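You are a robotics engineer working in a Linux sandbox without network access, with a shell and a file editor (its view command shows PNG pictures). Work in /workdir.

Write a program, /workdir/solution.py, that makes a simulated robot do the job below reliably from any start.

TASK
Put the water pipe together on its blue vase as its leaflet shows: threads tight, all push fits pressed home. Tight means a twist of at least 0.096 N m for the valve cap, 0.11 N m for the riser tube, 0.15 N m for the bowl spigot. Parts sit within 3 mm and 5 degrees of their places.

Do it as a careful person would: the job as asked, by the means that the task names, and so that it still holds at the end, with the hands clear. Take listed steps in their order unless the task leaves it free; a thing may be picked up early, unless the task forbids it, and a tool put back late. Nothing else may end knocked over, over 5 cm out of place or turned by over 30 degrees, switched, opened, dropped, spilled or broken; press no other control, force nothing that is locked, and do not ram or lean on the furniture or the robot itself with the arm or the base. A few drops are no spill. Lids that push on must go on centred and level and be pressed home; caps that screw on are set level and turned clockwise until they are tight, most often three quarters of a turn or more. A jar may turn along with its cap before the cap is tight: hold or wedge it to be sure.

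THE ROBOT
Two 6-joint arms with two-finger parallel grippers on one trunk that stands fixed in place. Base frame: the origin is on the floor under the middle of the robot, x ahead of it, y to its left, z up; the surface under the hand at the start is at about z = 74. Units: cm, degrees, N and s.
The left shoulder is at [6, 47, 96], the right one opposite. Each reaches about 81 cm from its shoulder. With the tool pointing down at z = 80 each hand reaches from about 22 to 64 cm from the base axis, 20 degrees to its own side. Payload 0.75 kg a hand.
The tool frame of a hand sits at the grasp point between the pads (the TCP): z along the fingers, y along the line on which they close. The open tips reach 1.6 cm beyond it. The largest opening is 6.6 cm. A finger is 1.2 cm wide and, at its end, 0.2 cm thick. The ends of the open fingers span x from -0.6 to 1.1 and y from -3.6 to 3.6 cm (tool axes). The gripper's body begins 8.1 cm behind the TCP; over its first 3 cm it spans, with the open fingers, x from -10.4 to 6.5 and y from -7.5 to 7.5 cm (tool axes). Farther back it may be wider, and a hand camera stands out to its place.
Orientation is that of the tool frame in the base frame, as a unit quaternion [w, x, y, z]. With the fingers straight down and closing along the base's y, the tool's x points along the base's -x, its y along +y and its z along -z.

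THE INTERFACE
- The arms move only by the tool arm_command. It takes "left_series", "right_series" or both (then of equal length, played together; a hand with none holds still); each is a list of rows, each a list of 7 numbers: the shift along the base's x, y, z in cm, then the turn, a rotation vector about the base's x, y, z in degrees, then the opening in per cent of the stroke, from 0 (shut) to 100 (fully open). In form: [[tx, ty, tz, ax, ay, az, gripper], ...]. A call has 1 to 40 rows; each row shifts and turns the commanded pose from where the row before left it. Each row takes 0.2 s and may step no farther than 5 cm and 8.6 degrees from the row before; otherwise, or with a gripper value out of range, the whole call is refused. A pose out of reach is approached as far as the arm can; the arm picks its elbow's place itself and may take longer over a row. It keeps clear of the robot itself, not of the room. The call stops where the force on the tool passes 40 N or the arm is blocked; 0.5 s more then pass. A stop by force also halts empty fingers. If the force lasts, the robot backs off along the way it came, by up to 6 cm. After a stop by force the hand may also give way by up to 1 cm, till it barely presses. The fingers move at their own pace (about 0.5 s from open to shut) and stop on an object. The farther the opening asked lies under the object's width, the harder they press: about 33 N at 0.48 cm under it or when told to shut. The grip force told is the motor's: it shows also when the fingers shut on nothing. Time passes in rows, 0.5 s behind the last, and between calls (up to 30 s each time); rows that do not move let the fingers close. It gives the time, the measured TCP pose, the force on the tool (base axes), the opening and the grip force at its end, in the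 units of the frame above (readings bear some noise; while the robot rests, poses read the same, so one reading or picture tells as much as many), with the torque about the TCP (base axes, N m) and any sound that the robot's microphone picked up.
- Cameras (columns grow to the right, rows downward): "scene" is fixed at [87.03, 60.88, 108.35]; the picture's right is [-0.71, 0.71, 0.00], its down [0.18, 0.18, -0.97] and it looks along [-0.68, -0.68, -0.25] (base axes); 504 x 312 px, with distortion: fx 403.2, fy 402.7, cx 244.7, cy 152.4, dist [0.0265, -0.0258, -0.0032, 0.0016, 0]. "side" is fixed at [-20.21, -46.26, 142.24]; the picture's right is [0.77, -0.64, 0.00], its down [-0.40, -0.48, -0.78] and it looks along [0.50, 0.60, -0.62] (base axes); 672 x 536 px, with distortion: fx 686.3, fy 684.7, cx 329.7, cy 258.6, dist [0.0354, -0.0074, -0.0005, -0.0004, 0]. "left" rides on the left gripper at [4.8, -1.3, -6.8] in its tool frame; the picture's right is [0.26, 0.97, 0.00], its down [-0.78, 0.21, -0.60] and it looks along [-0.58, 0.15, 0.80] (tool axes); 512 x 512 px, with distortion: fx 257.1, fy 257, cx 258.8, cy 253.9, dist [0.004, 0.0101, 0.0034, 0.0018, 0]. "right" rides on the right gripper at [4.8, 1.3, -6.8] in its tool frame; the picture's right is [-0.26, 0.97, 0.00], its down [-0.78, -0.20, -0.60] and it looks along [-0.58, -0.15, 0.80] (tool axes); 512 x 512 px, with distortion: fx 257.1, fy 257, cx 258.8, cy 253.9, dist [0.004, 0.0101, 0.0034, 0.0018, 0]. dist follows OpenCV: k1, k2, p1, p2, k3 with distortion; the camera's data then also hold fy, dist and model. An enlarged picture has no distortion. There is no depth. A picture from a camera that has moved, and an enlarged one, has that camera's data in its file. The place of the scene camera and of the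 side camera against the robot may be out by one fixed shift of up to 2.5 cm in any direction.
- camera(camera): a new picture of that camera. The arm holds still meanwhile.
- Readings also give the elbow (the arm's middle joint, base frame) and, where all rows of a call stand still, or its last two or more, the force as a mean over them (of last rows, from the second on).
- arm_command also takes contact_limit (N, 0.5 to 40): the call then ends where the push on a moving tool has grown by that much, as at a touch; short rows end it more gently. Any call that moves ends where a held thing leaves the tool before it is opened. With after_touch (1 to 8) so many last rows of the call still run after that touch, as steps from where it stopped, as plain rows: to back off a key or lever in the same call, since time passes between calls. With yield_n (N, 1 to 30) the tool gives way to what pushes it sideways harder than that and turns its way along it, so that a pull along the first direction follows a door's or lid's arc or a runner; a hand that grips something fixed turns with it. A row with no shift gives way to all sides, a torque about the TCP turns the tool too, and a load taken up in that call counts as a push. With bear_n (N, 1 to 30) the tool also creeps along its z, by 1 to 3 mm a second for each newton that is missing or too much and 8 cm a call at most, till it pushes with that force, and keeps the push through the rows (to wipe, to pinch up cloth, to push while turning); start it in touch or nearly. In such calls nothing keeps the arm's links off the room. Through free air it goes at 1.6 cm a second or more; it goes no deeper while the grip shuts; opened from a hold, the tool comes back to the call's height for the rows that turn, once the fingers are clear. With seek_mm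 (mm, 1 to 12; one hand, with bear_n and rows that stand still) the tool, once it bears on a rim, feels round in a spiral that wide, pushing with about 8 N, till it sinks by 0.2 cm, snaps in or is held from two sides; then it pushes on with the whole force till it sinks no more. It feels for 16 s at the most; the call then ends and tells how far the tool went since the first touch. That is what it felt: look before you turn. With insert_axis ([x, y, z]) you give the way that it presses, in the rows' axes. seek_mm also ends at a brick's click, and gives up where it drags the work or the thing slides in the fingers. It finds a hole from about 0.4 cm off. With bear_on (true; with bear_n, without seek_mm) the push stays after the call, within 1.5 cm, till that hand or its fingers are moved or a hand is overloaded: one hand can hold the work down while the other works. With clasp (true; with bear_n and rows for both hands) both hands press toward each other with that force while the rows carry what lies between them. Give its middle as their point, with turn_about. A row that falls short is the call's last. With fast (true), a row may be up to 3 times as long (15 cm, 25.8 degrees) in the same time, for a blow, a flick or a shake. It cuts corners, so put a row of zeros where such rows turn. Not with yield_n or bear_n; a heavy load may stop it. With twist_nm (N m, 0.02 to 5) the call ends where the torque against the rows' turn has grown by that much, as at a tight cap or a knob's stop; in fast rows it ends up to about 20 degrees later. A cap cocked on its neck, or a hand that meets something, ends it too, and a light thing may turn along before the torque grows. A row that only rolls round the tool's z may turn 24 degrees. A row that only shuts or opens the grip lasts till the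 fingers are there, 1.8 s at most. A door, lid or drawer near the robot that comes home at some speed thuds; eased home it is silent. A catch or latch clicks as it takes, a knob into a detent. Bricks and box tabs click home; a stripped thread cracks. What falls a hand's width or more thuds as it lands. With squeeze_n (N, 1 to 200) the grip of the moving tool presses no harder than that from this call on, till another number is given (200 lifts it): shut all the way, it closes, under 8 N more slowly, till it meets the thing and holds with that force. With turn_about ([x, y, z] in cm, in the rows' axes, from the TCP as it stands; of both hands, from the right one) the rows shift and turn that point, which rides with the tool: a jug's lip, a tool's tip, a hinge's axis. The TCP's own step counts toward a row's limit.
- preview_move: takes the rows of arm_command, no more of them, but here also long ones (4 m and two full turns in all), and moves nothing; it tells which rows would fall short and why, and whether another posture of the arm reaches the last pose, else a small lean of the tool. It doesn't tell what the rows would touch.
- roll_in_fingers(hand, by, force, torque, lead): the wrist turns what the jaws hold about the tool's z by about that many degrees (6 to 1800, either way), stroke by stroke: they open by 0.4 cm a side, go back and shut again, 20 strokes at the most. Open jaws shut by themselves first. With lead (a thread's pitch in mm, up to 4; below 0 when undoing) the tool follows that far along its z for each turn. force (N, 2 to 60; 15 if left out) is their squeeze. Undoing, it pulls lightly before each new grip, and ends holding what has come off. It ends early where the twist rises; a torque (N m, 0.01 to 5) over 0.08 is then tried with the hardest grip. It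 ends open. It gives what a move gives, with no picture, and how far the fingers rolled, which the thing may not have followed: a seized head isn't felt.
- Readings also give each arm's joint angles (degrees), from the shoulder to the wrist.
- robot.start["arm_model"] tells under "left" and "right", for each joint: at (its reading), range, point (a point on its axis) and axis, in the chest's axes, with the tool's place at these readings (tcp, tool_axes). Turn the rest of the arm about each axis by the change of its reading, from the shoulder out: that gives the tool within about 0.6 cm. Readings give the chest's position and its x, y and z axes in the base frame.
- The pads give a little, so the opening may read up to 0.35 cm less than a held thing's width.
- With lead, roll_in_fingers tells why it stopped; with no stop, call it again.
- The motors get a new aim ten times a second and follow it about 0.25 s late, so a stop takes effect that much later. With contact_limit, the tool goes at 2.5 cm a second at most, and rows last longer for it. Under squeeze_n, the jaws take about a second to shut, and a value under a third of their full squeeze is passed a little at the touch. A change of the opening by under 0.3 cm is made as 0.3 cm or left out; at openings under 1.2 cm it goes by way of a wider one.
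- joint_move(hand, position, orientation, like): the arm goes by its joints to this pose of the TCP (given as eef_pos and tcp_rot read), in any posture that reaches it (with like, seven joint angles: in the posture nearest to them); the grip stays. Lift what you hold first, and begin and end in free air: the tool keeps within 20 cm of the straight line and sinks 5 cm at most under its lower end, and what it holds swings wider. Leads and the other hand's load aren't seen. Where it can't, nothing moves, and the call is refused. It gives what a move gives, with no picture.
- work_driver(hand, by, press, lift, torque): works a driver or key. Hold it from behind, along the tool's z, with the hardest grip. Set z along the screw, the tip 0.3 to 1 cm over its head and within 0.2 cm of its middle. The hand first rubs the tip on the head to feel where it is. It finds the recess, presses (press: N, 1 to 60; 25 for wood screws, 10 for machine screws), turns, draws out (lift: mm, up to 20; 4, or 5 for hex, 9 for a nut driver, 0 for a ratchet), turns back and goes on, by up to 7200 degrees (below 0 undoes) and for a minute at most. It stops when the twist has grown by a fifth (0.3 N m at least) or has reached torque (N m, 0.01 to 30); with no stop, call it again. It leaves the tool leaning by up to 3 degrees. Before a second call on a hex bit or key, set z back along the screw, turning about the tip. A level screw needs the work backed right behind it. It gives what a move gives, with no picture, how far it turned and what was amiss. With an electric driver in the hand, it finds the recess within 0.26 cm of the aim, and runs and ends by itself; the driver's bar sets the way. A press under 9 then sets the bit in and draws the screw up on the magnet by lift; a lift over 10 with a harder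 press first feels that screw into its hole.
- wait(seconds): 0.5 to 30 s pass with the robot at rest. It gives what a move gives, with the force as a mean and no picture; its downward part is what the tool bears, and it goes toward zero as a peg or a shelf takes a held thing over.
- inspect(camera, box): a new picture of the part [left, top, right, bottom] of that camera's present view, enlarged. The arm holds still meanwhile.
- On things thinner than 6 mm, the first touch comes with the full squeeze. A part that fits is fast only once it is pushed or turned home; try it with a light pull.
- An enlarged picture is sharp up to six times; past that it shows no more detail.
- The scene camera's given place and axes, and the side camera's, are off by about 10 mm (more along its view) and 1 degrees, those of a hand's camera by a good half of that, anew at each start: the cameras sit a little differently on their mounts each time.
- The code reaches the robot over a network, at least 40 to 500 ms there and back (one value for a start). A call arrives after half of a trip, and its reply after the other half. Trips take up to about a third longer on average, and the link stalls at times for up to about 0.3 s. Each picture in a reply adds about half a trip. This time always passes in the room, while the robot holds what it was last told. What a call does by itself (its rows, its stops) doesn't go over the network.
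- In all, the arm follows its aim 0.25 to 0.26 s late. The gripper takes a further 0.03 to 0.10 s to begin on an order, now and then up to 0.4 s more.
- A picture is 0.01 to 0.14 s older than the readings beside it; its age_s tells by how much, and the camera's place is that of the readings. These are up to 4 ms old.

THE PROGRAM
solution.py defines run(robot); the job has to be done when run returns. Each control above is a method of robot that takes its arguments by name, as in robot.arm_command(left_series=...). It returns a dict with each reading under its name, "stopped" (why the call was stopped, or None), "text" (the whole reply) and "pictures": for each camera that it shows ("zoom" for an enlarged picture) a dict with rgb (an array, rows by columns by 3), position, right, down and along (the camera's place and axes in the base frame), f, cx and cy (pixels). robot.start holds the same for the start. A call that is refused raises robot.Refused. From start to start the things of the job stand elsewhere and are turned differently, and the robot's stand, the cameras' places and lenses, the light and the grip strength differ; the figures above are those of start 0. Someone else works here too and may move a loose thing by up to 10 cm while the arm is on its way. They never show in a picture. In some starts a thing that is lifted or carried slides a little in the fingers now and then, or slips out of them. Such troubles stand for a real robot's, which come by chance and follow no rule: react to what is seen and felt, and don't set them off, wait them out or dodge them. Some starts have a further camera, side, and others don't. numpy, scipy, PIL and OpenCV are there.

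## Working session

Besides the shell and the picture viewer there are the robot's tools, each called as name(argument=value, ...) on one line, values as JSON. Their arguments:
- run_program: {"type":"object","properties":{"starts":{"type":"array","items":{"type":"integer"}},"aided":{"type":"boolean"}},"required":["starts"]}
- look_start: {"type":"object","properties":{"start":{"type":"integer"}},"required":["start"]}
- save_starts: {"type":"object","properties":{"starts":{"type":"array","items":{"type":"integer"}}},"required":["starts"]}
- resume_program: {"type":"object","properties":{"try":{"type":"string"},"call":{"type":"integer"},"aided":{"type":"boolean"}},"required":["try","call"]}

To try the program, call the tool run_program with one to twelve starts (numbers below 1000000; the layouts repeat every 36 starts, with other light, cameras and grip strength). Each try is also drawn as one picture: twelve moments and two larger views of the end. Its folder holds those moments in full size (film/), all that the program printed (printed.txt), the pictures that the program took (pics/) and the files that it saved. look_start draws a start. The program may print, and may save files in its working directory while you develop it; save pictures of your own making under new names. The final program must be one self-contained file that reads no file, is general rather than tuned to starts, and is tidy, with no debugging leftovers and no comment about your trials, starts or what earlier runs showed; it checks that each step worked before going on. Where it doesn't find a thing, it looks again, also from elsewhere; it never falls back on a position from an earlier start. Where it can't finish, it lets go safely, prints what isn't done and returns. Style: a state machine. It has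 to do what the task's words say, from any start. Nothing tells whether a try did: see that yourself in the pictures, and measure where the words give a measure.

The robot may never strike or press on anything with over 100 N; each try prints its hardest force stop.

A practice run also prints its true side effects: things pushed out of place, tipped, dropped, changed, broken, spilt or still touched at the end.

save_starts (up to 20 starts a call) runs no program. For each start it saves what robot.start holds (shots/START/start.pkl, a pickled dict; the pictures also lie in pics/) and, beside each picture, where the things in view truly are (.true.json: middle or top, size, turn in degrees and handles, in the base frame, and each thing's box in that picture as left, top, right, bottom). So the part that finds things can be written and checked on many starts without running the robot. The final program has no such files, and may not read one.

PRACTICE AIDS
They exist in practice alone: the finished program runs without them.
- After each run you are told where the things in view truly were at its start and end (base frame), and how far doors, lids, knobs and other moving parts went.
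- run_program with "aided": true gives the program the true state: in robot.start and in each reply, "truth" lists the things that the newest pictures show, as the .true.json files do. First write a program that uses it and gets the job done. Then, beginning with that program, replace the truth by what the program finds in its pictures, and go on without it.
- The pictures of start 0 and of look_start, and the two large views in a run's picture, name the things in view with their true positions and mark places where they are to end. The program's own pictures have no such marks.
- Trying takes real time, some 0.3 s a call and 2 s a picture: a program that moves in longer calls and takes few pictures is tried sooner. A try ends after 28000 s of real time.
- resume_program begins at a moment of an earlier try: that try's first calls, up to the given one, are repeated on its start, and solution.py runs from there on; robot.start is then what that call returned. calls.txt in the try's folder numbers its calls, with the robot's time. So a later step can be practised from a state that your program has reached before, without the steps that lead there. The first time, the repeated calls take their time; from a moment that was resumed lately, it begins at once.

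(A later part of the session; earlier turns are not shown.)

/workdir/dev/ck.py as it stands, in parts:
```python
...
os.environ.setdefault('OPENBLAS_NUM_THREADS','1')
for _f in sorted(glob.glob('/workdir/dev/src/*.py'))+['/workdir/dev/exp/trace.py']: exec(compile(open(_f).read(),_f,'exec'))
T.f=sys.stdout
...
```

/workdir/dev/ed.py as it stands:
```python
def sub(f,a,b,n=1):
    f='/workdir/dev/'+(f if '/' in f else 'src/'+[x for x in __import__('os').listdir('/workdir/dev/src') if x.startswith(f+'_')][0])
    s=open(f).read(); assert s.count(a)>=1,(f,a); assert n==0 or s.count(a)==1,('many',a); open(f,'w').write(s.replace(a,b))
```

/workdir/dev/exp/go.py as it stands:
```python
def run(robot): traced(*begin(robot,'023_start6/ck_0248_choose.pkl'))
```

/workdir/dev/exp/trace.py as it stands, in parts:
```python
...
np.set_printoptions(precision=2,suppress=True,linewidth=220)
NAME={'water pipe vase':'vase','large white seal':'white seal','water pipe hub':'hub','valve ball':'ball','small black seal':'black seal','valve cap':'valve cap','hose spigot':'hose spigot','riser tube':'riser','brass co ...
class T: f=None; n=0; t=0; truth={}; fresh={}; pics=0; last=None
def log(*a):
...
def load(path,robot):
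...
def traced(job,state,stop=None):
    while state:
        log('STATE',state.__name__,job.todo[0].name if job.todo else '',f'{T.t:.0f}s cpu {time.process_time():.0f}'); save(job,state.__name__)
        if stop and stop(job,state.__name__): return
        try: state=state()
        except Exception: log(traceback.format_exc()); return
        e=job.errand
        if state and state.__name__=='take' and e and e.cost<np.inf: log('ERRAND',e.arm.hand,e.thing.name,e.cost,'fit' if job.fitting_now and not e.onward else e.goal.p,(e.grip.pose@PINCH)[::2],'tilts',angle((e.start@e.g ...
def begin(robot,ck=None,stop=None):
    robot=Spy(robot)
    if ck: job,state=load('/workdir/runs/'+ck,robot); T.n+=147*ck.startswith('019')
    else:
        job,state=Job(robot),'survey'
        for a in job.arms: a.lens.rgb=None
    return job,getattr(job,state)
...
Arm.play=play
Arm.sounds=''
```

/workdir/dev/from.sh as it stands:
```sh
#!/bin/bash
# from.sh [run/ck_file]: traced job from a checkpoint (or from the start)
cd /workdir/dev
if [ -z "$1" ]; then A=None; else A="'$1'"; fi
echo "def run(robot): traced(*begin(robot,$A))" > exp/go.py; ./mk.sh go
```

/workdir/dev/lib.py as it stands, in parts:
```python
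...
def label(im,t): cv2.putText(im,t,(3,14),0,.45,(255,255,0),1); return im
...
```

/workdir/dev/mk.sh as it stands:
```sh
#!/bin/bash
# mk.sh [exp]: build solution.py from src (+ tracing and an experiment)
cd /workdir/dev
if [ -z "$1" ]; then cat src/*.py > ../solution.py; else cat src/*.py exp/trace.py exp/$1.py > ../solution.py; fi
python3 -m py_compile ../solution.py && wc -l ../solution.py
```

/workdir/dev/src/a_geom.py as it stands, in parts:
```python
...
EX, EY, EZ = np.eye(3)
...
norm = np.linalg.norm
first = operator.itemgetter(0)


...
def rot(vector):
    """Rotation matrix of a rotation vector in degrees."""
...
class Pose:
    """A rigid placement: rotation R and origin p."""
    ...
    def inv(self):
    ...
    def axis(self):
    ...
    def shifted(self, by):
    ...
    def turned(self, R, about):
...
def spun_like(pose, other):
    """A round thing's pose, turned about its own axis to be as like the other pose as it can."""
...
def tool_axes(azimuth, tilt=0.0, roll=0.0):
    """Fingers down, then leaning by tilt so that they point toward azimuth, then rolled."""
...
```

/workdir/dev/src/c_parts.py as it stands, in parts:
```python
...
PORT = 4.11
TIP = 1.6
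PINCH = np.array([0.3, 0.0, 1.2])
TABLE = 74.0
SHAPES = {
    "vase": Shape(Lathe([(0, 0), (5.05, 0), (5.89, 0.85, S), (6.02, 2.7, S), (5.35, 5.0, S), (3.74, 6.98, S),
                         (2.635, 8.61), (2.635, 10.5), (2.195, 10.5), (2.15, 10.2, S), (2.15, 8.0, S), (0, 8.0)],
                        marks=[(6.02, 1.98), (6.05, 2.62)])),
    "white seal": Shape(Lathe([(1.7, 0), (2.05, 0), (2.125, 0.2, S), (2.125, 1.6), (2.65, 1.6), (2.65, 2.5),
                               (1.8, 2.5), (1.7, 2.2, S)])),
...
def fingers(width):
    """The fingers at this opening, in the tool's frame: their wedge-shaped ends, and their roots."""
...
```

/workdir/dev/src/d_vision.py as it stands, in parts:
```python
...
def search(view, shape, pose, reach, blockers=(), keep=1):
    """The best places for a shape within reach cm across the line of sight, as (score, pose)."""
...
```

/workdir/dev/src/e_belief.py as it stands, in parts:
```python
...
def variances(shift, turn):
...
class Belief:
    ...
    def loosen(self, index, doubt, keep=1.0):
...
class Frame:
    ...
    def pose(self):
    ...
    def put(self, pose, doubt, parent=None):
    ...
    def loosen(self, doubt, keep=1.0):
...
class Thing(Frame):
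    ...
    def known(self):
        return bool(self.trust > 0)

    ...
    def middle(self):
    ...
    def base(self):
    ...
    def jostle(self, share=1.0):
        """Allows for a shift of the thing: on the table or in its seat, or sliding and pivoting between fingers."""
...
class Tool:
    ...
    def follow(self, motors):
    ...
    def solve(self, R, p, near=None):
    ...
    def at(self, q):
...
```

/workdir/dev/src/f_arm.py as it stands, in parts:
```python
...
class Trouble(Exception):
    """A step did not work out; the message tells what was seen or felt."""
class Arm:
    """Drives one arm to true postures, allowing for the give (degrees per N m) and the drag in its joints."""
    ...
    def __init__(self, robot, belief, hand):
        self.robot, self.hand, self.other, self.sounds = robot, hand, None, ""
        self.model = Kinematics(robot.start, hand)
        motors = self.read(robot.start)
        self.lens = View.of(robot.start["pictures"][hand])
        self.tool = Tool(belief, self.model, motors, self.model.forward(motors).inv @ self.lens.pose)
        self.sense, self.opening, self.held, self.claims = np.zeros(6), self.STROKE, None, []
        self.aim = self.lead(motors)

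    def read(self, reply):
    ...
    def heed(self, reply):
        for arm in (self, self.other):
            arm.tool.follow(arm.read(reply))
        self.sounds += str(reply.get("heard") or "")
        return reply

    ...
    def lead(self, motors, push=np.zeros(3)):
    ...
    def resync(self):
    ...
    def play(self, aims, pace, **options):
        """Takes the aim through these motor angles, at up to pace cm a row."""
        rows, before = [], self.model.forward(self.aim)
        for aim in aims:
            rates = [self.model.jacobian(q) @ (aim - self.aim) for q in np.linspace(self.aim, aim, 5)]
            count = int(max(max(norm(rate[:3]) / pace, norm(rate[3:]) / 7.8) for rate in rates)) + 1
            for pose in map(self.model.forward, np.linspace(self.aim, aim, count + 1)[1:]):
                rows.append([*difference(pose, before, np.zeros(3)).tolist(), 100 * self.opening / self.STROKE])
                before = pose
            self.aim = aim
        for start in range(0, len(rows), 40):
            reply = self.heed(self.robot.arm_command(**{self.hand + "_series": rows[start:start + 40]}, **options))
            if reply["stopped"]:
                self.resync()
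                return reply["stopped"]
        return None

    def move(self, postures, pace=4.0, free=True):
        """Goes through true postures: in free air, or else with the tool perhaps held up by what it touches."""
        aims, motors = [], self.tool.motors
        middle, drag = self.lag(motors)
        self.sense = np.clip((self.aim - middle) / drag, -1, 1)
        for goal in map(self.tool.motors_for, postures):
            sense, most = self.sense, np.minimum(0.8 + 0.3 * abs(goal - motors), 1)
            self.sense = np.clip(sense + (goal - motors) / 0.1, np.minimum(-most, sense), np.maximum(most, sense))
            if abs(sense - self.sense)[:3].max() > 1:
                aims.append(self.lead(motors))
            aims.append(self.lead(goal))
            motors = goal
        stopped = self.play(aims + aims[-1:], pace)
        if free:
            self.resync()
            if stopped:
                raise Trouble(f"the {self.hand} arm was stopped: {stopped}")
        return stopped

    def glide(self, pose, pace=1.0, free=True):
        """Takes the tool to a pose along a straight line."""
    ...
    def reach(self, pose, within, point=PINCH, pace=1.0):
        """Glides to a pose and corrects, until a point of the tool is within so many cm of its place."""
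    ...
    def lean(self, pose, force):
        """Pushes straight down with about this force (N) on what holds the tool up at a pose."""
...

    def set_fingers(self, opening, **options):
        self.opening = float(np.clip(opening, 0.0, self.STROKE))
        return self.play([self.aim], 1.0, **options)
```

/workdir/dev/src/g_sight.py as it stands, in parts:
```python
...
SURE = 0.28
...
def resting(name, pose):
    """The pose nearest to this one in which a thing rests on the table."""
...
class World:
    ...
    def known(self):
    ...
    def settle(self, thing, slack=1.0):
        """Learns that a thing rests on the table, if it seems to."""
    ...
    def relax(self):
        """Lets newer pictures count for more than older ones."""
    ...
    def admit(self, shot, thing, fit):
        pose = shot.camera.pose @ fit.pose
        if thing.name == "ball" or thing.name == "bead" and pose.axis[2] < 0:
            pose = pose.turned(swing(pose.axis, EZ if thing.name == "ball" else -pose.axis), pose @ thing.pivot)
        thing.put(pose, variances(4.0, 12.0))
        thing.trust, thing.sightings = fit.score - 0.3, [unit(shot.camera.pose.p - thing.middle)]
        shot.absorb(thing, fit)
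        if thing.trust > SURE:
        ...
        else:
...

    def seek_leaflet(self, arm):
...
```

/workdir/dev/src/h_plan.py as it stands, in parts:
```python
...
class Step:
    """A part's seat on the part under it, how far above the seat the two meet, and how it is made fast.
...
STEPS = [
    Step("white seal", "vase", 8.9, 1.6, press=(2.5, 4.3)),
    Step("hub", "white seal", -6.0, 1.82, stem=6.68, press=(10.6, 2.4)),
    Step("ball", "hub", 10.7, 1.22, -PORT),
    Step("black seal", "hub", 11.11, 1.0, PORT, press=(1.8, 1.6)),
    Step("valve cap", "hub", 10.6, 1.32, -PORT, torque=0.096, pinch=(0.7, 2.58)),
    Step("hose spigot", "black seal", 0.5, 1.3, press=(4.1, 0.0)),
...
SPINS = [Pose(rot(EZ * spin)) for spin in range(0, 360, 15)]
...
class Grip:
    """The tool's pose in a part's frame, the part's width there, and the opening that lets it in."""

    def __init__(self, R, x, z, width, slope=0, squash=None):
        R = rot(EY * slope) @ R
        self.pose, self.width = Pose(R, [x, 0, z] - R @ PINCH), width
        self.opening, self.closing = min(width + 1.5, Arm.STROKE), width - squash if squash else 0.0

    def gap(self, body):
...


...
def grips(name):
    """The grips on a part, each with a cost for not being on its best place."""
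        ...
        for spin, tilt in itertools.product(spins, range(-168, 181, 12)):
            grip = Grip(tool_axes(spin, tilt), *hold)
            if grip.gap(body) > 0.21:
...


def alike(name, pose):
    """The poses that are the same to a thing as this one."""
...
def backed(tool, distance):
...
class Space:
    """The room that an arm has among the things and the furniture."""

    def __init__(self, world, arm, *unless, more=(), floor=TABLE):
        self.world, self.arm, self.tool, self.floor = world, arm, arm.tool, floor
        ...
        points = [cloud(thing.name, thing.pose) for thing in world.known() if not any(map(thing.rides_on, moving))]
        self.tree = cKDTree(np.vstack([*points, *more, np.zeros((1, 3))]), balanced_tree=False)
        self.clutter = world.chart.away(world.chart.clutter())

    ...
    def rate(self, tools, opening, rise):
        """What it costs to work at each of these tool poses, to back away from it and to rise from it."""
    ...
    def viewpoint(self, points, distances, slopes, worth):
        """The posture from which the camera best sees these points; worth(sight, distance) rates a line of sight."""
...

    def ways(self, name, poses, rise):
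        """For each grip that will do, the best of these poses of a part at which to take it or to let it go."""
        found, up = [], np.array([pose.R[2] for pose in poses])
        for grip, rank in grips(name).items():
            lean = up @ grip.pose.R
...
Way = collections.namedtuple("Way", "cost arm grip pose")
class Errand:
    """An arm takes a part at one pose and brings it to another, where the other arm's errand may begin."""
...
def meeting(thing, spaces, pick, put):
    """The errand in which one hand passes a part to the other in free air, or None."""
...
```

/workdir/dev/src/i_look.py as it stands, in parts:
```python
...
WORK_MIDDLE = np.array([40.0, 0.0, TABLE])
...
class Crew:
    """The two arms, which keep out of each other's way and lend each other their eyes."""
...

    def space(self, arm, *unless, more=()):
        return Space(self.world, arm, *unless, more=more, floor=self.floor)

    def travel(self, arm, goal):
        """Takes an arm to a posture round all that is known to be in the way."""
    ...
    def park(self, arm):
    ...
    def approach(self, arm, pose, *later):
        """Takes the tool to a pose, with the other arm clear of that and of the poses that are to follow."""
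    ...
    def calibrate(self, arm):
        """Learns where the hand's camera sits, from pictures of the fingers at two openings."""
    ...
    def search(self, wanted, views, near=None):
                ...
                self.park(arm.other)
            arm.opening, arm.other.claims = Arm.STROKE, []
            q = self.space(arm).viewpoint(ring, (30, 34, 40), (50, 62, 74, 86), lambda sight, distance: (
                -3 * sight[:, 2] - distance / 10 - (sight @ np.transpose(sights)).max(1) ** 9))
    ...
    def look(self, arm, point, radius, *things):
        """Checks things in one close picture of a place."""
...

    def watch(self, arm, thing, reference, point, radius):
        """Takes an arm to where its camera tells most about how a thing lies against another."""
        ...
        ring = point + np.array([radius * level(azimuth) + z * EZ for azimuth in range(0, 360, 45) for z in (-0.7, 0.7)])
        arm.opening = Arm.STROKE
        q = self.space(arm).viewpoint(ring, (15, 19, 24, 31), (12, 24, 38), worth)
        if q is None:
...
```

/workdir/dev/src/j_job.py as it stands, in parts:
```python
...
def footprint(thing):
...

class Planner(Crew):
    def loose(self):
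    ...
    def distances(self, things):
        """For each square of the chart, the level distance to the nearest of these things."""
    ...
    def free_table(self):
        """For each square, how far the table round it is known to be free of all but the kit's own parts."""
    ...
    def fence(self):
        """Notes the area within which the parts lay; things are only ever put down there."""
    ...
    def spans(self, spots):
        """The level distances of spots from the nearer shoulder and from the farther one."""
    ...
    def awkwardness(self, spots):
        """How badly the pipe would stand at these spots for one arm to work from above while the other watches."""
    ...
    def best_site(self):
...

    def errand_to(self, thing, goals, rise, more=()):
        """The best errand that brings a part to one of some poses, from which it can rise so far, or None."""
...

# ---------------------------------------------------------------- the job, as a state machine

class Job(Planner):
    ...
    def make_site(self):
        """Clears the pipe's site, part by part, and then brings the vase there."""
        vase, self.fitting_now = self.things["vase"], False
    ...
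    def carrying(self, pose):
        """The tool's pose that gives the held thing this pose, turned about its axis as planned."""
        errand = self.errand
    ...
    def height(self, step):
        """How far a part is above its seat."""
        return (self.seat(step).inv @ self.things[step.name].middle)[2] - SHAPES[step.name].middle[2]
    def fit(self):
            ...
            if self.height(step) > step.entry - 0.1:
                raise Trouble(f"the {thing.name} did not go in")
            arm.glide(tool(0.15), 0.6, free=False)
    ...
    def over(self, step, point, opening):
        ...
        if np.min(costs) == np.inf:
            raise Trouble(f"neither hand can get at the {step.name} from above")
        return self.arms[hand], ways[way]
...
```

```bash
cd /workdir/dev; cp -r src /tmp/src_024; python3 - <<'E'
from ed import sub
# ---- arm
sub('f','''        self.robot, self.hand, self.other, self.sounds = robot, hand, None, ""''','''        self.robot, self.hand, self.other, self.snaps = robot, hand, None, 0''')
sub('f','''        self.sounds += str(reply.get("heard") or "")
''','''        heard = str(reply.get("heard"))
        self.snaps += heard.count("snap") - heard.count("pop")
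        if self.held and "left the tool" in str(reply["stopped"]):
            self.held.put(self.held.pose, variances(1.0, 8.0))
            self.held.trust, self.held = 0.0, None
            raise Trouble(f"a part slipped out of the {self.hand} hand")
''')
sub('f','''norm(rate[3:]) / 7.8)''','''norm(rate[3:]) / min(7.8, 8 * pace))''')
sub('f','''    def move(self, postures, pace=4.0, free=True):''','''    def move(self, postures, pace=4.0, free=True, **options):''')
sub('f','''self.play(aims + aims[-1:], pace)''','''self.play(aims + aims[-1:], pace, **options)''')
sub('f','''    def set_fingers(self, opening, **options):
        self.opening = float(np.clip(opening, 0.0, self.STROKE))
        return self.play([self.aim], 1.0, **options)''','''    def set_fingers(self, opening):
        self.opening = float(np.clip(opening, 0.0, self.STROKE))
        self.play([self.aim], 1.0)

    def spread(self):
        """Has empty fingers open during the next move, which clears the camera's view."""
        if not self.held:
            self.opening = self.STROKE''')
# ---- belief
sub('e','''        return bool(self.trust > 0)''','''        return bool(self.trust > 0 and self.base.trust > 0)''')
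sub('g','''        thing.put(pose, variances(4.0, 12.0))''','''        thing.put(spun_like(pose, thing.pose) if thing.shape.round else pose, variances(4.0, 12.0))''')
# ---- plan
sub('h','''    Step("valve cap", "hub", 10.6, 1.32, -PORT, torque=0.096, pinch=(0.7, 2.58)),''','''    Step("valve cap", "hub", 10.72, 1.2, -PORT, torque=0.096, pinch=(0.6, 2.58)),''')
sub('h','''    """The tool's pose in a part's frame, the part's width there, and the opening that lets it in."""

    def __init__(self, R, x, z, width, slope=0, squash=None):
        R = rot(EY * slope) @ R
        self.pose, self.width = Pose(R, [x, 0, z] - R @ PINCH), width
        self.opening, self.closing = min(width + 1.5, Arm.STROKE), width - squash if squash else 0.0
''','''    """The tool's pose in a part's frame, the part's width there, and the openings that let it in and hold it."""

    def __init__(self, pose, width, closing):
        self.pose, self.width, self.closing = pose, width, closing
        self.opening = min(width + 1.5, Arm.STROKE)

    @classmethod
    def on(cls, R, x, z, width, slope=0, squash=None):
        R = rot(EY * slope) @ R
        return cls(Pose(R, [x, 0, z] - R @ PINCH), width, width - squash if squash else 0.0)
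''')
sub('h','grip = Grip(tool_axes(spin, tilt), *hold)','grip = Grip.on(tool_axes(spin, tilt), *hold)')
sub('h','''    def ways(self, name, poses, rise):
        """For each grip that will do,''','''    def ways(self, choice, poses, rise):
        """For each grip of a choice that will do,''')
sub('h','for grip, rank in grips(name).items():','for grip, rank in choice.items():')
# ---- look
sub('i','''    def space(self, arm, *unless, more=()):
        return Space(self.world, arm, *unless, more=more, floor=self.floor)''','''    def space(self, arm, *unless):
        return Space(self.world, arm, self.floor, *unless)''')
sub('h','''    def __init__(self, world, arm, *unless, more=(), floor=TABLE):''','''    def __init__(self, world, arm, floor, *unless):''')
sub('h','''[*points, *more, np.zeros((1, 3))]''','''[*points, np.zeros((1, 3))]''')
sub('i','''            arm.opening, arm.other.claims = Arm.STROKE, []
''','''            arm.spread()
            arm.other.claims = []
''')
sub('i','''        arm.opening = Arm.STROKE
        q = self.space(arm).viewpoint(ring, (15''','''        arm.spread()
        arm.claims = []
        q = self.space(arm).viewpoint(ring, (15''')
s=open('src/j_job.py').read()
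a=s.index('    def errand_to('); b=s.index('# ---------------------------------------------------------------- the job')
open('src/j_errands.py','w').write(s[:a]+'''    def holder(self, thing):
        return next((arm for arm in self.arms if arm.held is thing), None)

    def picks(self, thing, *unless):
        """The ways to take a part from where it is, or else the way in which it is held."""
        arm = self.holder(thing)
        if arm:
            return [Way(0.0, arm, Grip(thing.local.inv, arm.width, arm.opening), thing.pose)]
        return [way for arm in self.arms for way in self.space(arm, thing, *unless).ways(
            grips(thing.name), alike(thing.name, thing.pose), lift(thing))]

    def errand_to(self, thing, picks, goals, rise):
        """The best errand that brings a part to one of some poses, from which it can rise so far, or None."""
        spaces = {arm: self.space(arm, thing) for arm in self.arms}
        errands = []
        for arm in self.arms:
            own = {pick.grip: pick for pick in picks if pick.arm is arm}
            ranks = {grip: grips(thing.name).get(grip, 0) for grip in own}
            errands += [Errand(thing, own[put.grip], put) for put in spaces[arm].ways(ranks, goals, rise)]
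        best = min(errands, key=price, default=None)
        if not picks or thing.name == "vase" or best and best.cost < min(map(price, picks)) + 9:
            return best
        puts = [put for arm in {pick.arm.other for pick in picks} for put in spaces[arm].ways(grips(thing.name), goals, rise)]
        pairs = sorted(((pick.cost + put.cost, pick, put) for pick in picks for put in puts if pick.arm is not put.arm), key=first)
        relays = (meeting(thing, spaces, pick, put) for cost, pick, put in pairs[:400] if not best or cost + 5 < best.cost)
        return min([*errands, *itertools.islice(filter(None, relays), 3)], key=price, default=None)

    def fitting(self, step):
        thing = self.things[step.name]
        return self.errand_to(thing, self.picks(thing), [self.seat(step) @ spin for spin in SPINS], step.mouth + 2)

    def clearing(self, thing, *shunned):
        """The errand that takes a part to a free place away from some spots, or None."""
        picks, rest = self.picks(thing), resting(thing.name, thing.pose)
        others = self.distances([other for other in self.loose() + [self.things["vase"]] if other is not thing])
        room = np.min([others, self.free_table(), *(norm(self.chart.spots - spot, axis=-1) - 8.5 for spot in shunned)], 0)
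        cost = 12 / np.clip(room - footprint(thing), 0.01, 4.0) + (np.maximum(self.spans(self.chart.spots)[0] - 50, 0) / 4) ** 2
        cost += norm(self.chart.spots - thing.middle, axis=-1) / 15
        for _ in range(8):
            spot = self.chart.spots[np.unravel_index(cost.argmin(), cost.shape)]
            if cost.min() > 40:
                break
            cost[norm(self.chart.spots - spot, axis=-1) < 4] = np.inf
            moved = rest.shifted((spot - rest @ thing.pivot) * [1, 1, 0])
            errand = self.errand_to(thing, picks, [moved.turned(spin.R, spot) for spin in SPINS], 4.0)
            if errand:
                return errand
        return None

    def easing(self, thing):
        """The errand that brings a part to a handier place, or else takes away a neighbour that hems it in."""
        errand = self.clearing(thing, thing.middle)
        near = sorted(self.loose(), key=lambda other: norm(other.middle - thing.middle) - other.shape.radius)
        for other in [other for other in near if other is not thing][:3]:
            if not errand and not self.holder(thing) and self.picks(thing, other):
                errand = self.clearing(other, thing.middle)
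        return errand
''')
sub('j_errands.py'.join(['src/','']),'''class Planner(Crew):''','''def lift(thing):
    """How far a part has to rise before it is free; a raised one may stand in or round something."""
    raised = thing.middle[2] > TABLE + 5 and thing.name != "vase"
    return max([4.5] + [step.mouth + 2 for step in STEPS if raised and step.name == thing.name])


class Planner(Crew):''')
sub('a','first = operator.itemgetter(0)','first = operator.itemgetter(0)\nprice = operator.attrgetter("cost")')
import os; os.remove('src/j_job.py')
E
cat > src/k_job.py <<'E'


# ---------------------------------------------------------------- the job, as a state machine

class Job(Planner):
    """Each state is a method that does one piece of work, checks it and returns the next state.

    survey -> choose -> take -> carry -> (offer -> take -> carry) -> fit -> fasten -> press or screw -> confirm,
    and from there to choose again or to finish. A part that is in the way goes from carry to set_down.
    Any trouble leads to recover.
    """

    TRIES = 9

    def __init__(self, robot):
        super().__init__(robot)
        self.robot, self.todo, self.tries, self.seated = robot, list(STEPS), 0, 0
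        self.site, self.errand, self.replan, self.arrive = None, None, None, None

    def run(self):
        state = self.survey
        while state:
            state = self.attempt(state)

    def attempt(self, state):
        try:
            return state()
        except (Trouble, self.robot.Refused) as trouble:
            print(f"In '{state.__name__}': {trouble}.")
            self.tries += 1
            return self.recover if self.tries < self.TRIES else self.finish

    # ------------------------------------------------------------ finding and planning

    def survey(self):
        for arm in self.arms:
            self.calibrate(arm)
        self.search(list(SHAPES), 16)
        self.face_leaflet()
        self.world.relax()
        for thing in sorted(self.world.known(), key=lambda thing: -thing.trust):
            self.world.settle(thing, 3.0)
        self.floor = TABLE
        self.fence()
        return self.choose

    def choose(self):
        if not self.todo:
            return self.finish
        step, vase = self.todo[0], self.things["vase"]
        thing = self.things[step.name]
        for needed in (vase, *(arm.held for arm in self.arms if arm.held), thing):
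            if needed.trust <= SURE:
                self.find_again(needed)
        if any(arm.held for arm in self.arms):
            return self.carry
        if self.entered(step):
            return self.fasten
        if self.site is None and self.awkwardness(vase.pose.p) > 5 and not self.things["white seal"].parent:
            self.site = self.best_site()
        if self.site is not None:
            return self.make_site
        return self.begin(functools.partial(self.fitting, step), self.fit, thing)

    def make_site(self):
        """Clears the pipe's site, part by part, and then brings the vase there."""
        for thing in self.loose():
            if self.chart.read(self.distances([thing]), self.site[None])[0] < 6.9:
                return self.begin(functools.partial(self.clearing, thing, self.site), self.set_down, thing)
        return self.begin(self.siting, self.set_down, self.things["vase"])

    def siting(self):
        vase = self.things["vase"]
        return self.errand_to(vase, self.picks(vase), [Pose(p=self.site) @ spin for spin in SPINS], 7.0)

    def begin(self, plan, arrive, thing):
        """Starts the planned errand or, if there is none, one that eases the way for it."""
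        self.errand, self.replan, self.arrive = plan(), plan, arrive
        if not self.errand:
            self.errand, self.arrive, self.tries = self.easing(thing), self.set_down, self.tries + 1
            if not self.errand or self.tries >= self.TRIES:
                thing.trust = SURE
                raise Trouble(f"no way was found to bring the {thing.name} to its place")
            self.replan = functools.partial(self.clearing, self.errand.thing, thing.middle)
        return self.take

    # ------------------------------------------------------------ taking and carrying

    def take(self):
        errand = self.errand
        arm, thing, grip = errand.arm, errand.thing, errand.grip

        def tool():
            return (spun_like(thing.pose, errand.start) if thing.shape.round else thing.pose) @ grip.pose

        arm.opening = grip.opening
        self.approach(arm, backed(tool(), 5), tool().shifted(5 * EZ), tool())
        planned = tool()
        for back in (2.2, 0.6):
            thing.loosen(variances([0.1, 0.1, 0.03], 1.0))
            self.make_sure(arm, thing, insist=back > 1)
            if norm(tool().p - planned.p) > 1.2:
                raise Trouble(f"the {thing.name} is not where it was")
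            arm.reach(backed(tool(), back), 0.2 + back / 10)
        arm.reach(tool(), 0.13)
        arm.set_fingers(grip.closing)
        if abs(arm.width - grip.width + 0.15) > 0.5:
            thing.jostle()
            raise Trouble(f"the fingers closed to {arm.width} cm at the {thing.name}")
        offset = arm.tool.pose.inv @ (tool() @ PINCH) - PINCH
        thing.put(arm.tool.pose @ grip.pose.inv.shifted(offset * [1, 0, 1]), variances(0.05, 1.0), arm.tool)
        thing.jostle()
        arm.held = thing
        if arm.other.held:
            self.let_go(arm.other)
        else:
            arm.glide(arm.tool.pose.shifted(lift(thing) * EZ), 1.5)
        arm.claims = arm.other.claims = []
        self.make_sure(arm, thing)
        return self.carry

    def carry(self):
        """Plans anew from the way in which the part truly lies in the fingers."""
        thing = self.errand.thing
        self.errand = self.replan()
        if not self.errand:
            self.replan, self.arrive = functools.partial(self.clearing, thing), self.set_down
            self.errand, self.tries = self.replan(), self.tries + 1
        if not self.errand:
            return self.finish
        return self.offer if self.errand.onward else self.arrive

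    def offer(self):
        errand = self.errand
        self.tries += 0.5
        if self.tries >= self.TRIES:
            raise Trouble(f"the {errand.thing.name} went from hand to hand without a useful grip")
        self.approach(errand.arm, *[self.carrying(errand.goal)] * 2)
        errand.thing.jostle()
        self.make_sure(errand.arm, errand.thing, insist=False)
        self.errand = errand.onward
        return self.take

    def carrying(self, pose):
        """The tool's pose that gives the held thing this pose, turned about its axis as planned."""
        errand = self.errand
        return spun_like(pose, errand.goal @ errand.grip.pose @ errand.thing.local) @ errand.thing.local.inv

    def let_go(self, arm):
        arm.held = None
        arm.set_fingers(arm.width + 1.1)
        arm.glide(backed(arm.tool.pose, 4.0), 1.5)
        arm.claims = []

    def set_down(self):
        arm, thing, goal = self.errand.arm, self.errand.thing, self.errand.goal
        self.approach(arm, self.carrying(goal.shifted(5 * EZ)), self.carrying(goal))
        thing.jostle()
        self.make_sure(arm, thing, insist=False)
        arm.reach(self.carrying(goal.shifted(0.6 * EZ)), 0.2, pace=1.5)
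        arm.glide(self.carrying(goal.shifted(-0.15 * EZ)), 0.3, free=False)
        thing.put(resting(thing.name, thing.pose), variances([0.3, 0.3, 0.1], 2.0))
        self.let_go(arm)
        self.make_sure(arm, thing)
        self.world.settle(thing)
        if thing.name == "vase":
            self.site = None
        return self.choose

    # ------------------------------------------------------------ fitting and fastening

    def height(self, step):
        """How far a part is above its seat."""
        return (self.seat(step).inv @ self.things[step.name].middle)[2] - SHAPES[step.name].middle[2]

    def entered(self, step):
        """Whether a part is in or on the mouth of its seat."""
        local = self.seat(step).inv @ self.things[step.name].pose
        foot = local @ ((step.mouth - step.entry) * EZ)
        return norm(foot[:2]) < 0.55 and -0.6 < self.height(step) < step.entry - 0.05 and local.axis[2] > 0.9

    def fit(self):
        step, arm, thing = self.todo[0], self.errand.arm, self.errand.thing
        onto = self.things[step.onto]

        def tool(height):
            return self.carrying(self.seat(step) @ Pose(p=height * EZ))

        def inspect(camera):
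            low, high = self.seat(step) @ (step.mouth * EZ), thing.pose @ (thing.shape.height * EZ)
            radius = max(norm(high - low) / 2, min(thing.shape.radius, 4)) + 1.5
            return self.look(camera, (low + high) / 2, radius, onto, thing)

        foot = (step.mouth - step.entry) * EZ
        self.approach(arm, tool(step.mouth + 2.5), tool(0))
        thing.jostle()
        seen = [inspect(arm)]
        for height in (step.mouth + 1.0, step.entry + 0.5):
            self.watch(arm.other, thing, onto, self.seat(step) @ ((step.mouth + 1) * EZ), min(thing.shape.radius, 2.0))
            seen.append(inspect(arm.other))
            for each, fits in zip((onto.base, thing), zip(*seen)):
                if not any(fits) and (len(seen) > 2 or None not in fits):
                    each.trust = SURE
                    raise Trouble(f"the {each.name} was not seen where it should be")
            arm.reach(tool(height), 0.15, thing.local @ foot)
        thing.jostle(0.15)
        inspect(arm)
        inspect(arm.other)
        arm.reach(tool(step.entry + 0.3), 0.07, thing.local @ foot)
        for depth in (0.17,) if step.name == "ball" else (min(0.6, step.entry), step.entry - 0.15):
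            arm.glide(tool(step.entry - depth), min(0.3 + depth / 4, 0.6), free=False)
            thing.jostle(0.3)
            inspect(arm.other)
            if step.name != "ball" and self.height(step) > step.entry - 0.1:
                raise Trouble(f"the {thing.name} did not go in")
        seat = self.seat(step) @ Pose(p=(self.height(step) if step.press or step.torque else 0) * EZ)
        thing.put(spun_like(seat, thing.pose), variances([0.06, 0.06, 0.2], 1.5), onto)
        self.let_go(arm)
        self.measure(arm.other, step)
        return self.choose

    def measure(self, arm, step):
        """Looks at how a part sits, against the part under it."""
        thing = self.things[step.name]
        return self.look(arm, thing.middle, thing.shape.radius + 2.5, self.things[step.onto], thing)[1]

    def fasten(self):
        step = self.todo[0]
        return self.press if step.press else self.screw if step.torque else self.confirm

    def over(self, step, z, opening):
        """For each arm, the tool's poses straight over a seat, in clockwise order, and what each of them costs."""
        ways = [spin @ Pose(tool_axes(0), [PINCH[0], 0, z + TIP]) for spin in SPINS]
        for arm in self.arms:
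            tools = [self.seat(step) @ way for way in ways]
            order = np.argsort([arm.model.side * arm.tool.solve(tool.R, tool.p)[0][5] for tool in tools])
            costs = self.space(arm, self.things[step.name]).rate([tools[i].shifted(0.3 * EZ) for i in order], opening, 4.0)
            yield arm, [ways[i] for i in order], costs

    def come_over(self, step, arm, ways, z):
        """Brings the open fingers over a seated part and looks at it; gives the height from which they can leave."""
        thing = self.things[step.name]
        clear = self.height(step) + thing.shape.height - z
        self.approach(arm, self.seat(step) @ ways[0].shifted((clear + 2.5) * EZ), *(self.seat(step) @ way for way in ways[::-1]))
        self.make_sure(arm, thing, insist=False)
        return clear

    def press(self):
        step = self.todo[0]
        top, opening = step.press
        cost, arm, way = min(((costs.min(), arm, ways[costs.argmin()])
                              for arm, ways, costs in self.over(step, top, opening)), key=first)
        if cost == np.inf:
            raise Trouble(f"neither hand can get at the {step.name} from above")

        def tool(height):
            return self.seat(step) @ way.shifted(height * EZ)

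        arm.opening = max(opening, 3.5)
        clear = self.come_over(step, arm, [way], top)
        arm.opening = opening
        arm.reach(tool(clear + 0.5), 0.1)
        arm.glide(tool(self.height(step)), 0.4, free=False)
        for force in (10, 18, 25, 31, 36):
            arm.lean(tool(arm.tool.pose.p[2] - tool(0).p[2]), force)
            if self.snaps() > self.seated:
                break
        arm.lean(arm.tool.pose, 0)
        arm.glide(tool(clear + 3))
        self.worker = arm
        return self.confirm

    def snaps(self):
        """How many push fits were heard to snap home and not to pop out again."""
        return sum(arm.snaps for arm in self.arms)

    def screw(self):
        step = self.todo[0]
        thing, hub, (z, width) = self.things[step.name], self.things["hub"], step.pinch
        arcs = [(costs[run].mean() + 40 / len(costs[run]), arm, ways[run[0]]) for arm, ways, costs in self.over(step, z, width + 1)
                for run in ndimage.find_objects(ndimage.label(costs < costs.min() + 4)[0]) if len(costs[run]) > 3]
        if not arcs:
            raise Trouble(f"neither hand has room to turn the {step.name}")
        _, arm, ways = min(arcs, key=first)

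        def postures(some, height):
            poses = [self.seat(step) @ way.shifted(height * EZ) for way in some]
            return [arm.tool.solve(pose.R, pose.p, arm.tool.q)[0] for pose in poses]

        arm.opening, snug = width + 1.5, False
        clear = self.come_over(step, arm, ways, z)
        for _ in range(110 // len(ways) + 4):
            height, before = self.height(step), hub.pose
            arm.opening = width + 1
            arm.reach(self.seat(step) @ ways[0].shifted(height * EZ), 0.12)
            arm.set_fingers(0)
            if snug:
                stopped = arm.move(postures(ways[1:3], height - 0.1), 0.15, free=False, twist_nm=1.4 * step.torque)
            else:
                stopped = arm.move(postures(ways[1:], height - 0.15), 1.0, free=False, twist_nm=0.07)
            log('  twist',arm.torque,arm.tool.motors)
            arm.set_fingers(width + 1)
            thing.loosen(variances([0.02, 0.02, 0.1], 1.0))
            hub.base.loosen(variances([0.15, 0.15, 0.01], [0.05, 0.05, 8.0 if stopped or snug else 3.0]))
            self.look(arm, hub.pose @ (11 * EZ), 7.0, hub, thing)
            if stopped and snug:
                arm.glide(arm.tool.pose.shifted((clear + 2) * EZ))
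                self.worker = arm
                return self.confirm
            snug = bool(stopped)
            arm.move(postures(ways[:1], self.height(step) + 0.2))
        raise Trouble(f"the {step.name} did not come tight")

    def confirm(self):
        step = self.todo[0]
        thing, onto = self.things[step.name], self.things[step.onto]
        arm = (self.worker if step.press or step.torque else self.errand.arm).other
        thing.loosen(variances([0.03, 0.03, 0.3], 1.0))
        if step.name != "ball":
            arm.other.claims = []
            if not self.measure(arm, step):
                self.watch(arm, thing, onto, thing.middle, min(thing.shape.radius, 2.0))
                self.measure(arm, step)
        log('CONFIRM',step.name,self.height(step),self.snaps()-self.seated)
        self.todo.pop(0)
        self.tries, self.seated = 0, self.snaps()
        return self.choose

    # ------------------------------------------------------------ getting out of trouble, and ending

    def recover(self):
        """Frees empty fingers and backs each hand out to where it began its close work."""
        if self.floor > TABLE:
            return self.survey
        for arm in self.arms:
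            arm.resync()
            claims, arm.claims = arm.claims, []
            if claims:
                if not arm.held:
                    arm.set_fingers(arm.width + 0.8)
                arm.glide(arm.tool.at(claims[0]), free=False)
        return self.choose

    def finish(self):
        for arm in self.arms:
            self.park(arm)
        print("Not done: " + ", ".join(step.name for step in self.todo) if self.todo else "The water pipe is put together.")


def run(robot):
    Job(robot).run()
E
python3 - <<'E'
from ed import sub
sub('i','''    def watch(self, arm, thing''','''    def make_sure(self, arm, thing, insist=True):
        """Checks that a thing is where it is believed to be, if need be through the other hand's camera."""
        seen = self.look(arm, thing.middle, thing.shape.radius + 1, thing)[0]
        if not seen and (insist or seen is False):
            if not arm.other.held:
                self.watch(arm.other, thing, arm.tool, thing.middle, min(thing.shape.radius, 2.0))
            if not self.look(arm.other, thing.middle, thing.shape.radius + 1, thing)[0]:
                thing.trust = SURE if thing.parent else 0.0
                raise Trouble(f"the {thing.name} was not seen where it should be")

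    def find_again(self, thing):
        """Looks for a thing near its place in a hand or on the pipe, and then over the table."""
        idle = [arm for arm in self.arms if not arm.held]
        for share in (1.0, 2.0, 3.0) if thing.parent or thing.middle[2] > TABLE + 7 else ():
            arm = min(idle, key=lambda arm: norm(thing.middle - arm.model.shoulder))
            thing.jostle(share)
            self.watch(arm, thing, arm.tool, thing.middle, min(thing.shape.radius, 2.0))
            fit = self.look(arm, thing.middle, thing.shape.radius + 1 + share, thing)[0]
            if fit and fit.score > 0.5:
                thing.trust = 1.0
                return
        if thing.parent or thing.name == "vase":
            thing.trust = 0.0
        self.search([thing.name], 10, thing.middle)
        if not thing.known:
            raise Trouble(f"the {thing.name} was not found")
        thing.trust = max(thing.trust, SURE + 0.01)
        for arm in self.arms:
            if arm.held and arm.held.parent is not arm.tool:
                arm.held = None

    def face_leaflet(self):
        """Looks at the leaflet from far enough off to see both of its ends."""
        leaflet = self.things["leaflet"]
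        spot = leaflet.middle if leaflet.known else WORK_MIDDLE + [30, 0, 12]
        arm = min(self.arms, key=lambda arm: norm(spot - arm.model.shoulder))
        self.park(arm.other)
        q = self.space(arm).viewpoint(spot[None] - 2 * EX, (42, 48, 54), (15, 25, 35), lambda sight, distance: (
            5 * sight[:, 0] + distance / 10))
        if q is not None:
            self.travel(arm, q)
            leaflet.trust /= 2
            self.world.seek_leaflet(arm)

    def watch(self, arm, thing''')
sub('exp/trace.py',"Arm.sounds=''","Arm.snaps=0; Job.seated=0; Job.tries=0\nimport builtins\ndef print(*a,**k):\n    if 'file' not in k and T.f is not sys.stdout: log('PRINT',*a)\n    else: builtins.print(*a,**k)")
sub('exp/trace.py',"try: state=state()","try: state=job.attempt(state)")
sub('exp/trace.py',"state.__name__=='take' and","state.__name__ in('take','offer','fit','set_down') and")
sub('exp/trace.py',"'fit' if job.fitting_now and not e.onward","'fit' if job.arrive.__name__=='fit' and not e.onward")
sub('exp/trace.py',"; T.n+=147*ck.startswith('019')","; job.robot=robot")
E
cat > dry.py <<'E'
"""Dry run from a checkpoint: perfect arms, no pictures."""
from ck import *
import ck
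G=ck.__dict__
def play(arm,aims,pace,**k):
    T.n+=1; arm.aim=aims[-1]; m=arm.tool.motors
    if sys._getframe(1).f_code.co_name=='lean': arm.snaps+=1; return
    for _ in range(4): m=m+arm.aim-arm.lead(m)
    arm.tool.follow(m); e=J.errand
    arm.width=max(arm.opening,e.grip.width if e and e.arm is arm and sys._getframe(1).f_code.co_name=='set_fingers' else arm.width if arm.held else 0)
    return 'twist' if 'twist_nm' in k else None
Arm.play=play
class F: score=.8; share=.9
Crew.look=lambda s,arm,p,r,*th: [F]*len(th)
Crew.search=lambda *a:0
class R: Refused=KeyError
G['save']=lambda *a:0
if __name__=='__main__':
    J,state=load('/workdir/runs/'+sys.argv[1],R()); J.robot=R()
    traced(J,getattr(J,state))
E
./mk.sh; python3 dry.py 024_start6/ck_0348_screw.pkl 2>&1 | grep -v "twist\|CONFIRM\|STATE \(carry\|fasten\|confirm\|take\|fit\|offer\)" | head -70
```

```text
2276 ../solution.py
348 STATE screw valve cap 0s cpu 0
360 STATE choose hose spigot 0s cpu 0
360 ERRAND right hose spigot 12.85 [33.11  9.39 85.5 ] [0.  1.7] tilts 29.87 74.78
366 ERRAND right hose spigot 6.65 [33.11  9.39 85.5 ] [0.  1.7] tilts 29.87 74.78
367 ERRAND left hose spigot 4.02 fit [0.   3.35] tilts 36.53 47.71
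374 ERRAND left hose spigot 3.38 fit [-0.    3.35] tilts 36.53 47.71
385 STATE choose hose spigot 0s cpu 2
385 STATE press hose spigot 0s cpu 2
392 STATE choose riser 0s cpu 2
392 ERRAND right riser 6.39 fit [0. 3.] tilts 26.7 72.18
398 ERRAND right riser 4.09 fit [-0.  3.] tilts 26.7 72.18
408 STATE choose riser 0s cpu 4
408 STATE screw riser 0s cpu 4
419 STATE choose collar 0s cpu 4
419 ERRAND right collar 4.33 fit [0.  1.5] tilts 23.84 24.18
425 ERRAND right collar 1.88 fit [-0.   1.5] tilts 23.84 24.18
436 STATE choose collar 0s cpu 5
436 STATE choose bead 0s cpu 5
436 ERRAND right bead 2.36 fit [0.  1.7] tilts 0.04 0.29
442 ERRAND right bead 1.44 fit [0.  1.7] tilts 0.04 0.29
452 STATE choose bead 0s cpu 5
452 STATE choose dish 0s cpu 5
452 ERRAND right dish 6.84 fit [5.5  1.05] tilts 32.91 33.18
458 ERRAND right dish 2.04 fit [5.5  1.05] tilts 32.91 33.18
468 STATE choose dish 0s cpu 6
468 STATE choose bowl spigot 0s cpu 6
468 ERRAND right bowl spigot 5.43 fit [0.  2.2] tilts 36.02 36.18
475 ERRAND right bowl spigot 2.22 fit [-0.   2.2] tilts 36.02 36.18
485 STATE choose bowl spigot 0s cpu 7
485 STATE screw bowl spigot 0s cpu 7
497 STATE choose orange seal 0s cpu 7
497 ERRAND right orange seal 3.13 fit [0.  1.6] tilts 0.06 0.29
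503 ERRAND right orange seal 2.16 fit [0.  1.6] tilts 0.06 0.29
513 STATE choose orange seal 0s cpu 8
513 STATE press orange seal 0s cpu 8
519 STATE choose head 0s cpu 8
519 ERRAND right head 3.25 fit [0.   4.55] tilts 11.97 12.18
525 ERRAND right head 1.7 fit [0.   4.55] tilts 11.97 12.18
535 STATE choose head 0s cpu 9
535 STATE press head 0s cpu 9
541 STATE choose lid 0s cpu 9
541 ERRAND right lid 3.92 fit [0.  2.8] tilts 12.07 12.18
547 ERRAND right lid 2.04 fit [0.  2.8] tilts 12.07 12.18
557 STATE choose lid 0s cpu 11
557 STATE press lid 0s cpu 11
563 STATE choose  0s cpu 11
563 STATE finish  0s cpu 11
The water pipe is put together.
```

```bash
cd /workdir/dev; ./from.sh 024_start6/ck_0348_screw.pkl
```

```text
2376 ../solution.py
```

resume_program(try="024_start6", call=348, aided=true)

```text
start 6: the program ran to its end; ended at 1025 s after 231 calls; force stops 1, the hardest at 44 N; side effects: none; picture: runs/028_start6/film.png
truly, at the start (base frame, cm): water pipe vase middle [40.8, -13.7, 79.2], turned -88.0 degrees; valve ball middle [38.5, 5.5, 76.8], turned -90.0 degrees; brass collar middle [57.4, -13.8, 75.3], turned 17.0 degrees; green stem bead middle [35.8, -40.1, 75.5], turned -179.0 degrees; coal dish middle [53.2, -31.2, 74.8], turned 87.0 degrees; coal lid middle [39.1, -26.6, 75.6], turned -111.0 degrees; large white seal middle [48.1, -2.7, 75.2], turned 95.0 degrees; water pipe hub middle [50.0, 9.4, 76.6], turned 72.0 degrees; valve cap middle [55.7, -4.0, 75.0], turned -15.0 degrees; small black seal middle [53.1, 19.0, 74.9], turned -11.0 degrees; hose spigot middle [24.7, -38.2, 74.9], turned -95.0 degrees; riser tube middle [22.6, -17.3, 75.0], turned 115.0 degrees; bowl spigot middle [27.5, 15.9, 75.4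], turned -9.0 degrees; orange bowl seal middle [42.4, -35.4, 75.0], turned -72.0 degrees; clay pipe head middle [26.9, -29.3, 76.6], turned -14.0 degrees; oak cap rail middle [40.5, 24.9, 75.3], turned 0.0 degrees
truly, at the end (base frame, cm): water pipe vase middle [43.8, -21.5, 79.2], turned -124.0 degrees; brass collar middle [57.4, -13.8, 75.3], turned 17.0 degrees; green stem bead middle [35.8, -40.1, 75.5], turned -179.0 degrees; coal dish middle [53.2, -31.2, 74.8], turned 87.0 degrees; coal lid middle [37.6, -29.6, 75.6], turned -83.0 degrees; large white seal middle [43.8, -21.5, 84.3], turned -64.0 degrees; water pipe hub middle [43.8, -21.6, 83.1], turned -42.0 degrees; valve cap middle [40.8, -18.8, 88.7], turned -57.0 degrees; small black seal middle [46.8, -24.3, 89.0], turned -178.0 degrees; hose spigot middle [25.1, -38.3, 74.9], turned -6.0 degrees; riser tube middle [22.6, -17.3, 75.0], turned 115.0 degrees; bowl spigot middle [27.5, 15.9, 75.4], turned -9.0 degrees; orange bowl seal middle [42.4, -35.4, 75.0], turned -72.0 degrees; clay pipe head middle [26.9, -29.3, 76.6], turned -14.0 degrees; dome stud middle [23.1, 43.0, 76.8], turned -90.0 degrees; dome stud middle [27.9, 39.2, 76.8], turned -90.0 degrees
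```

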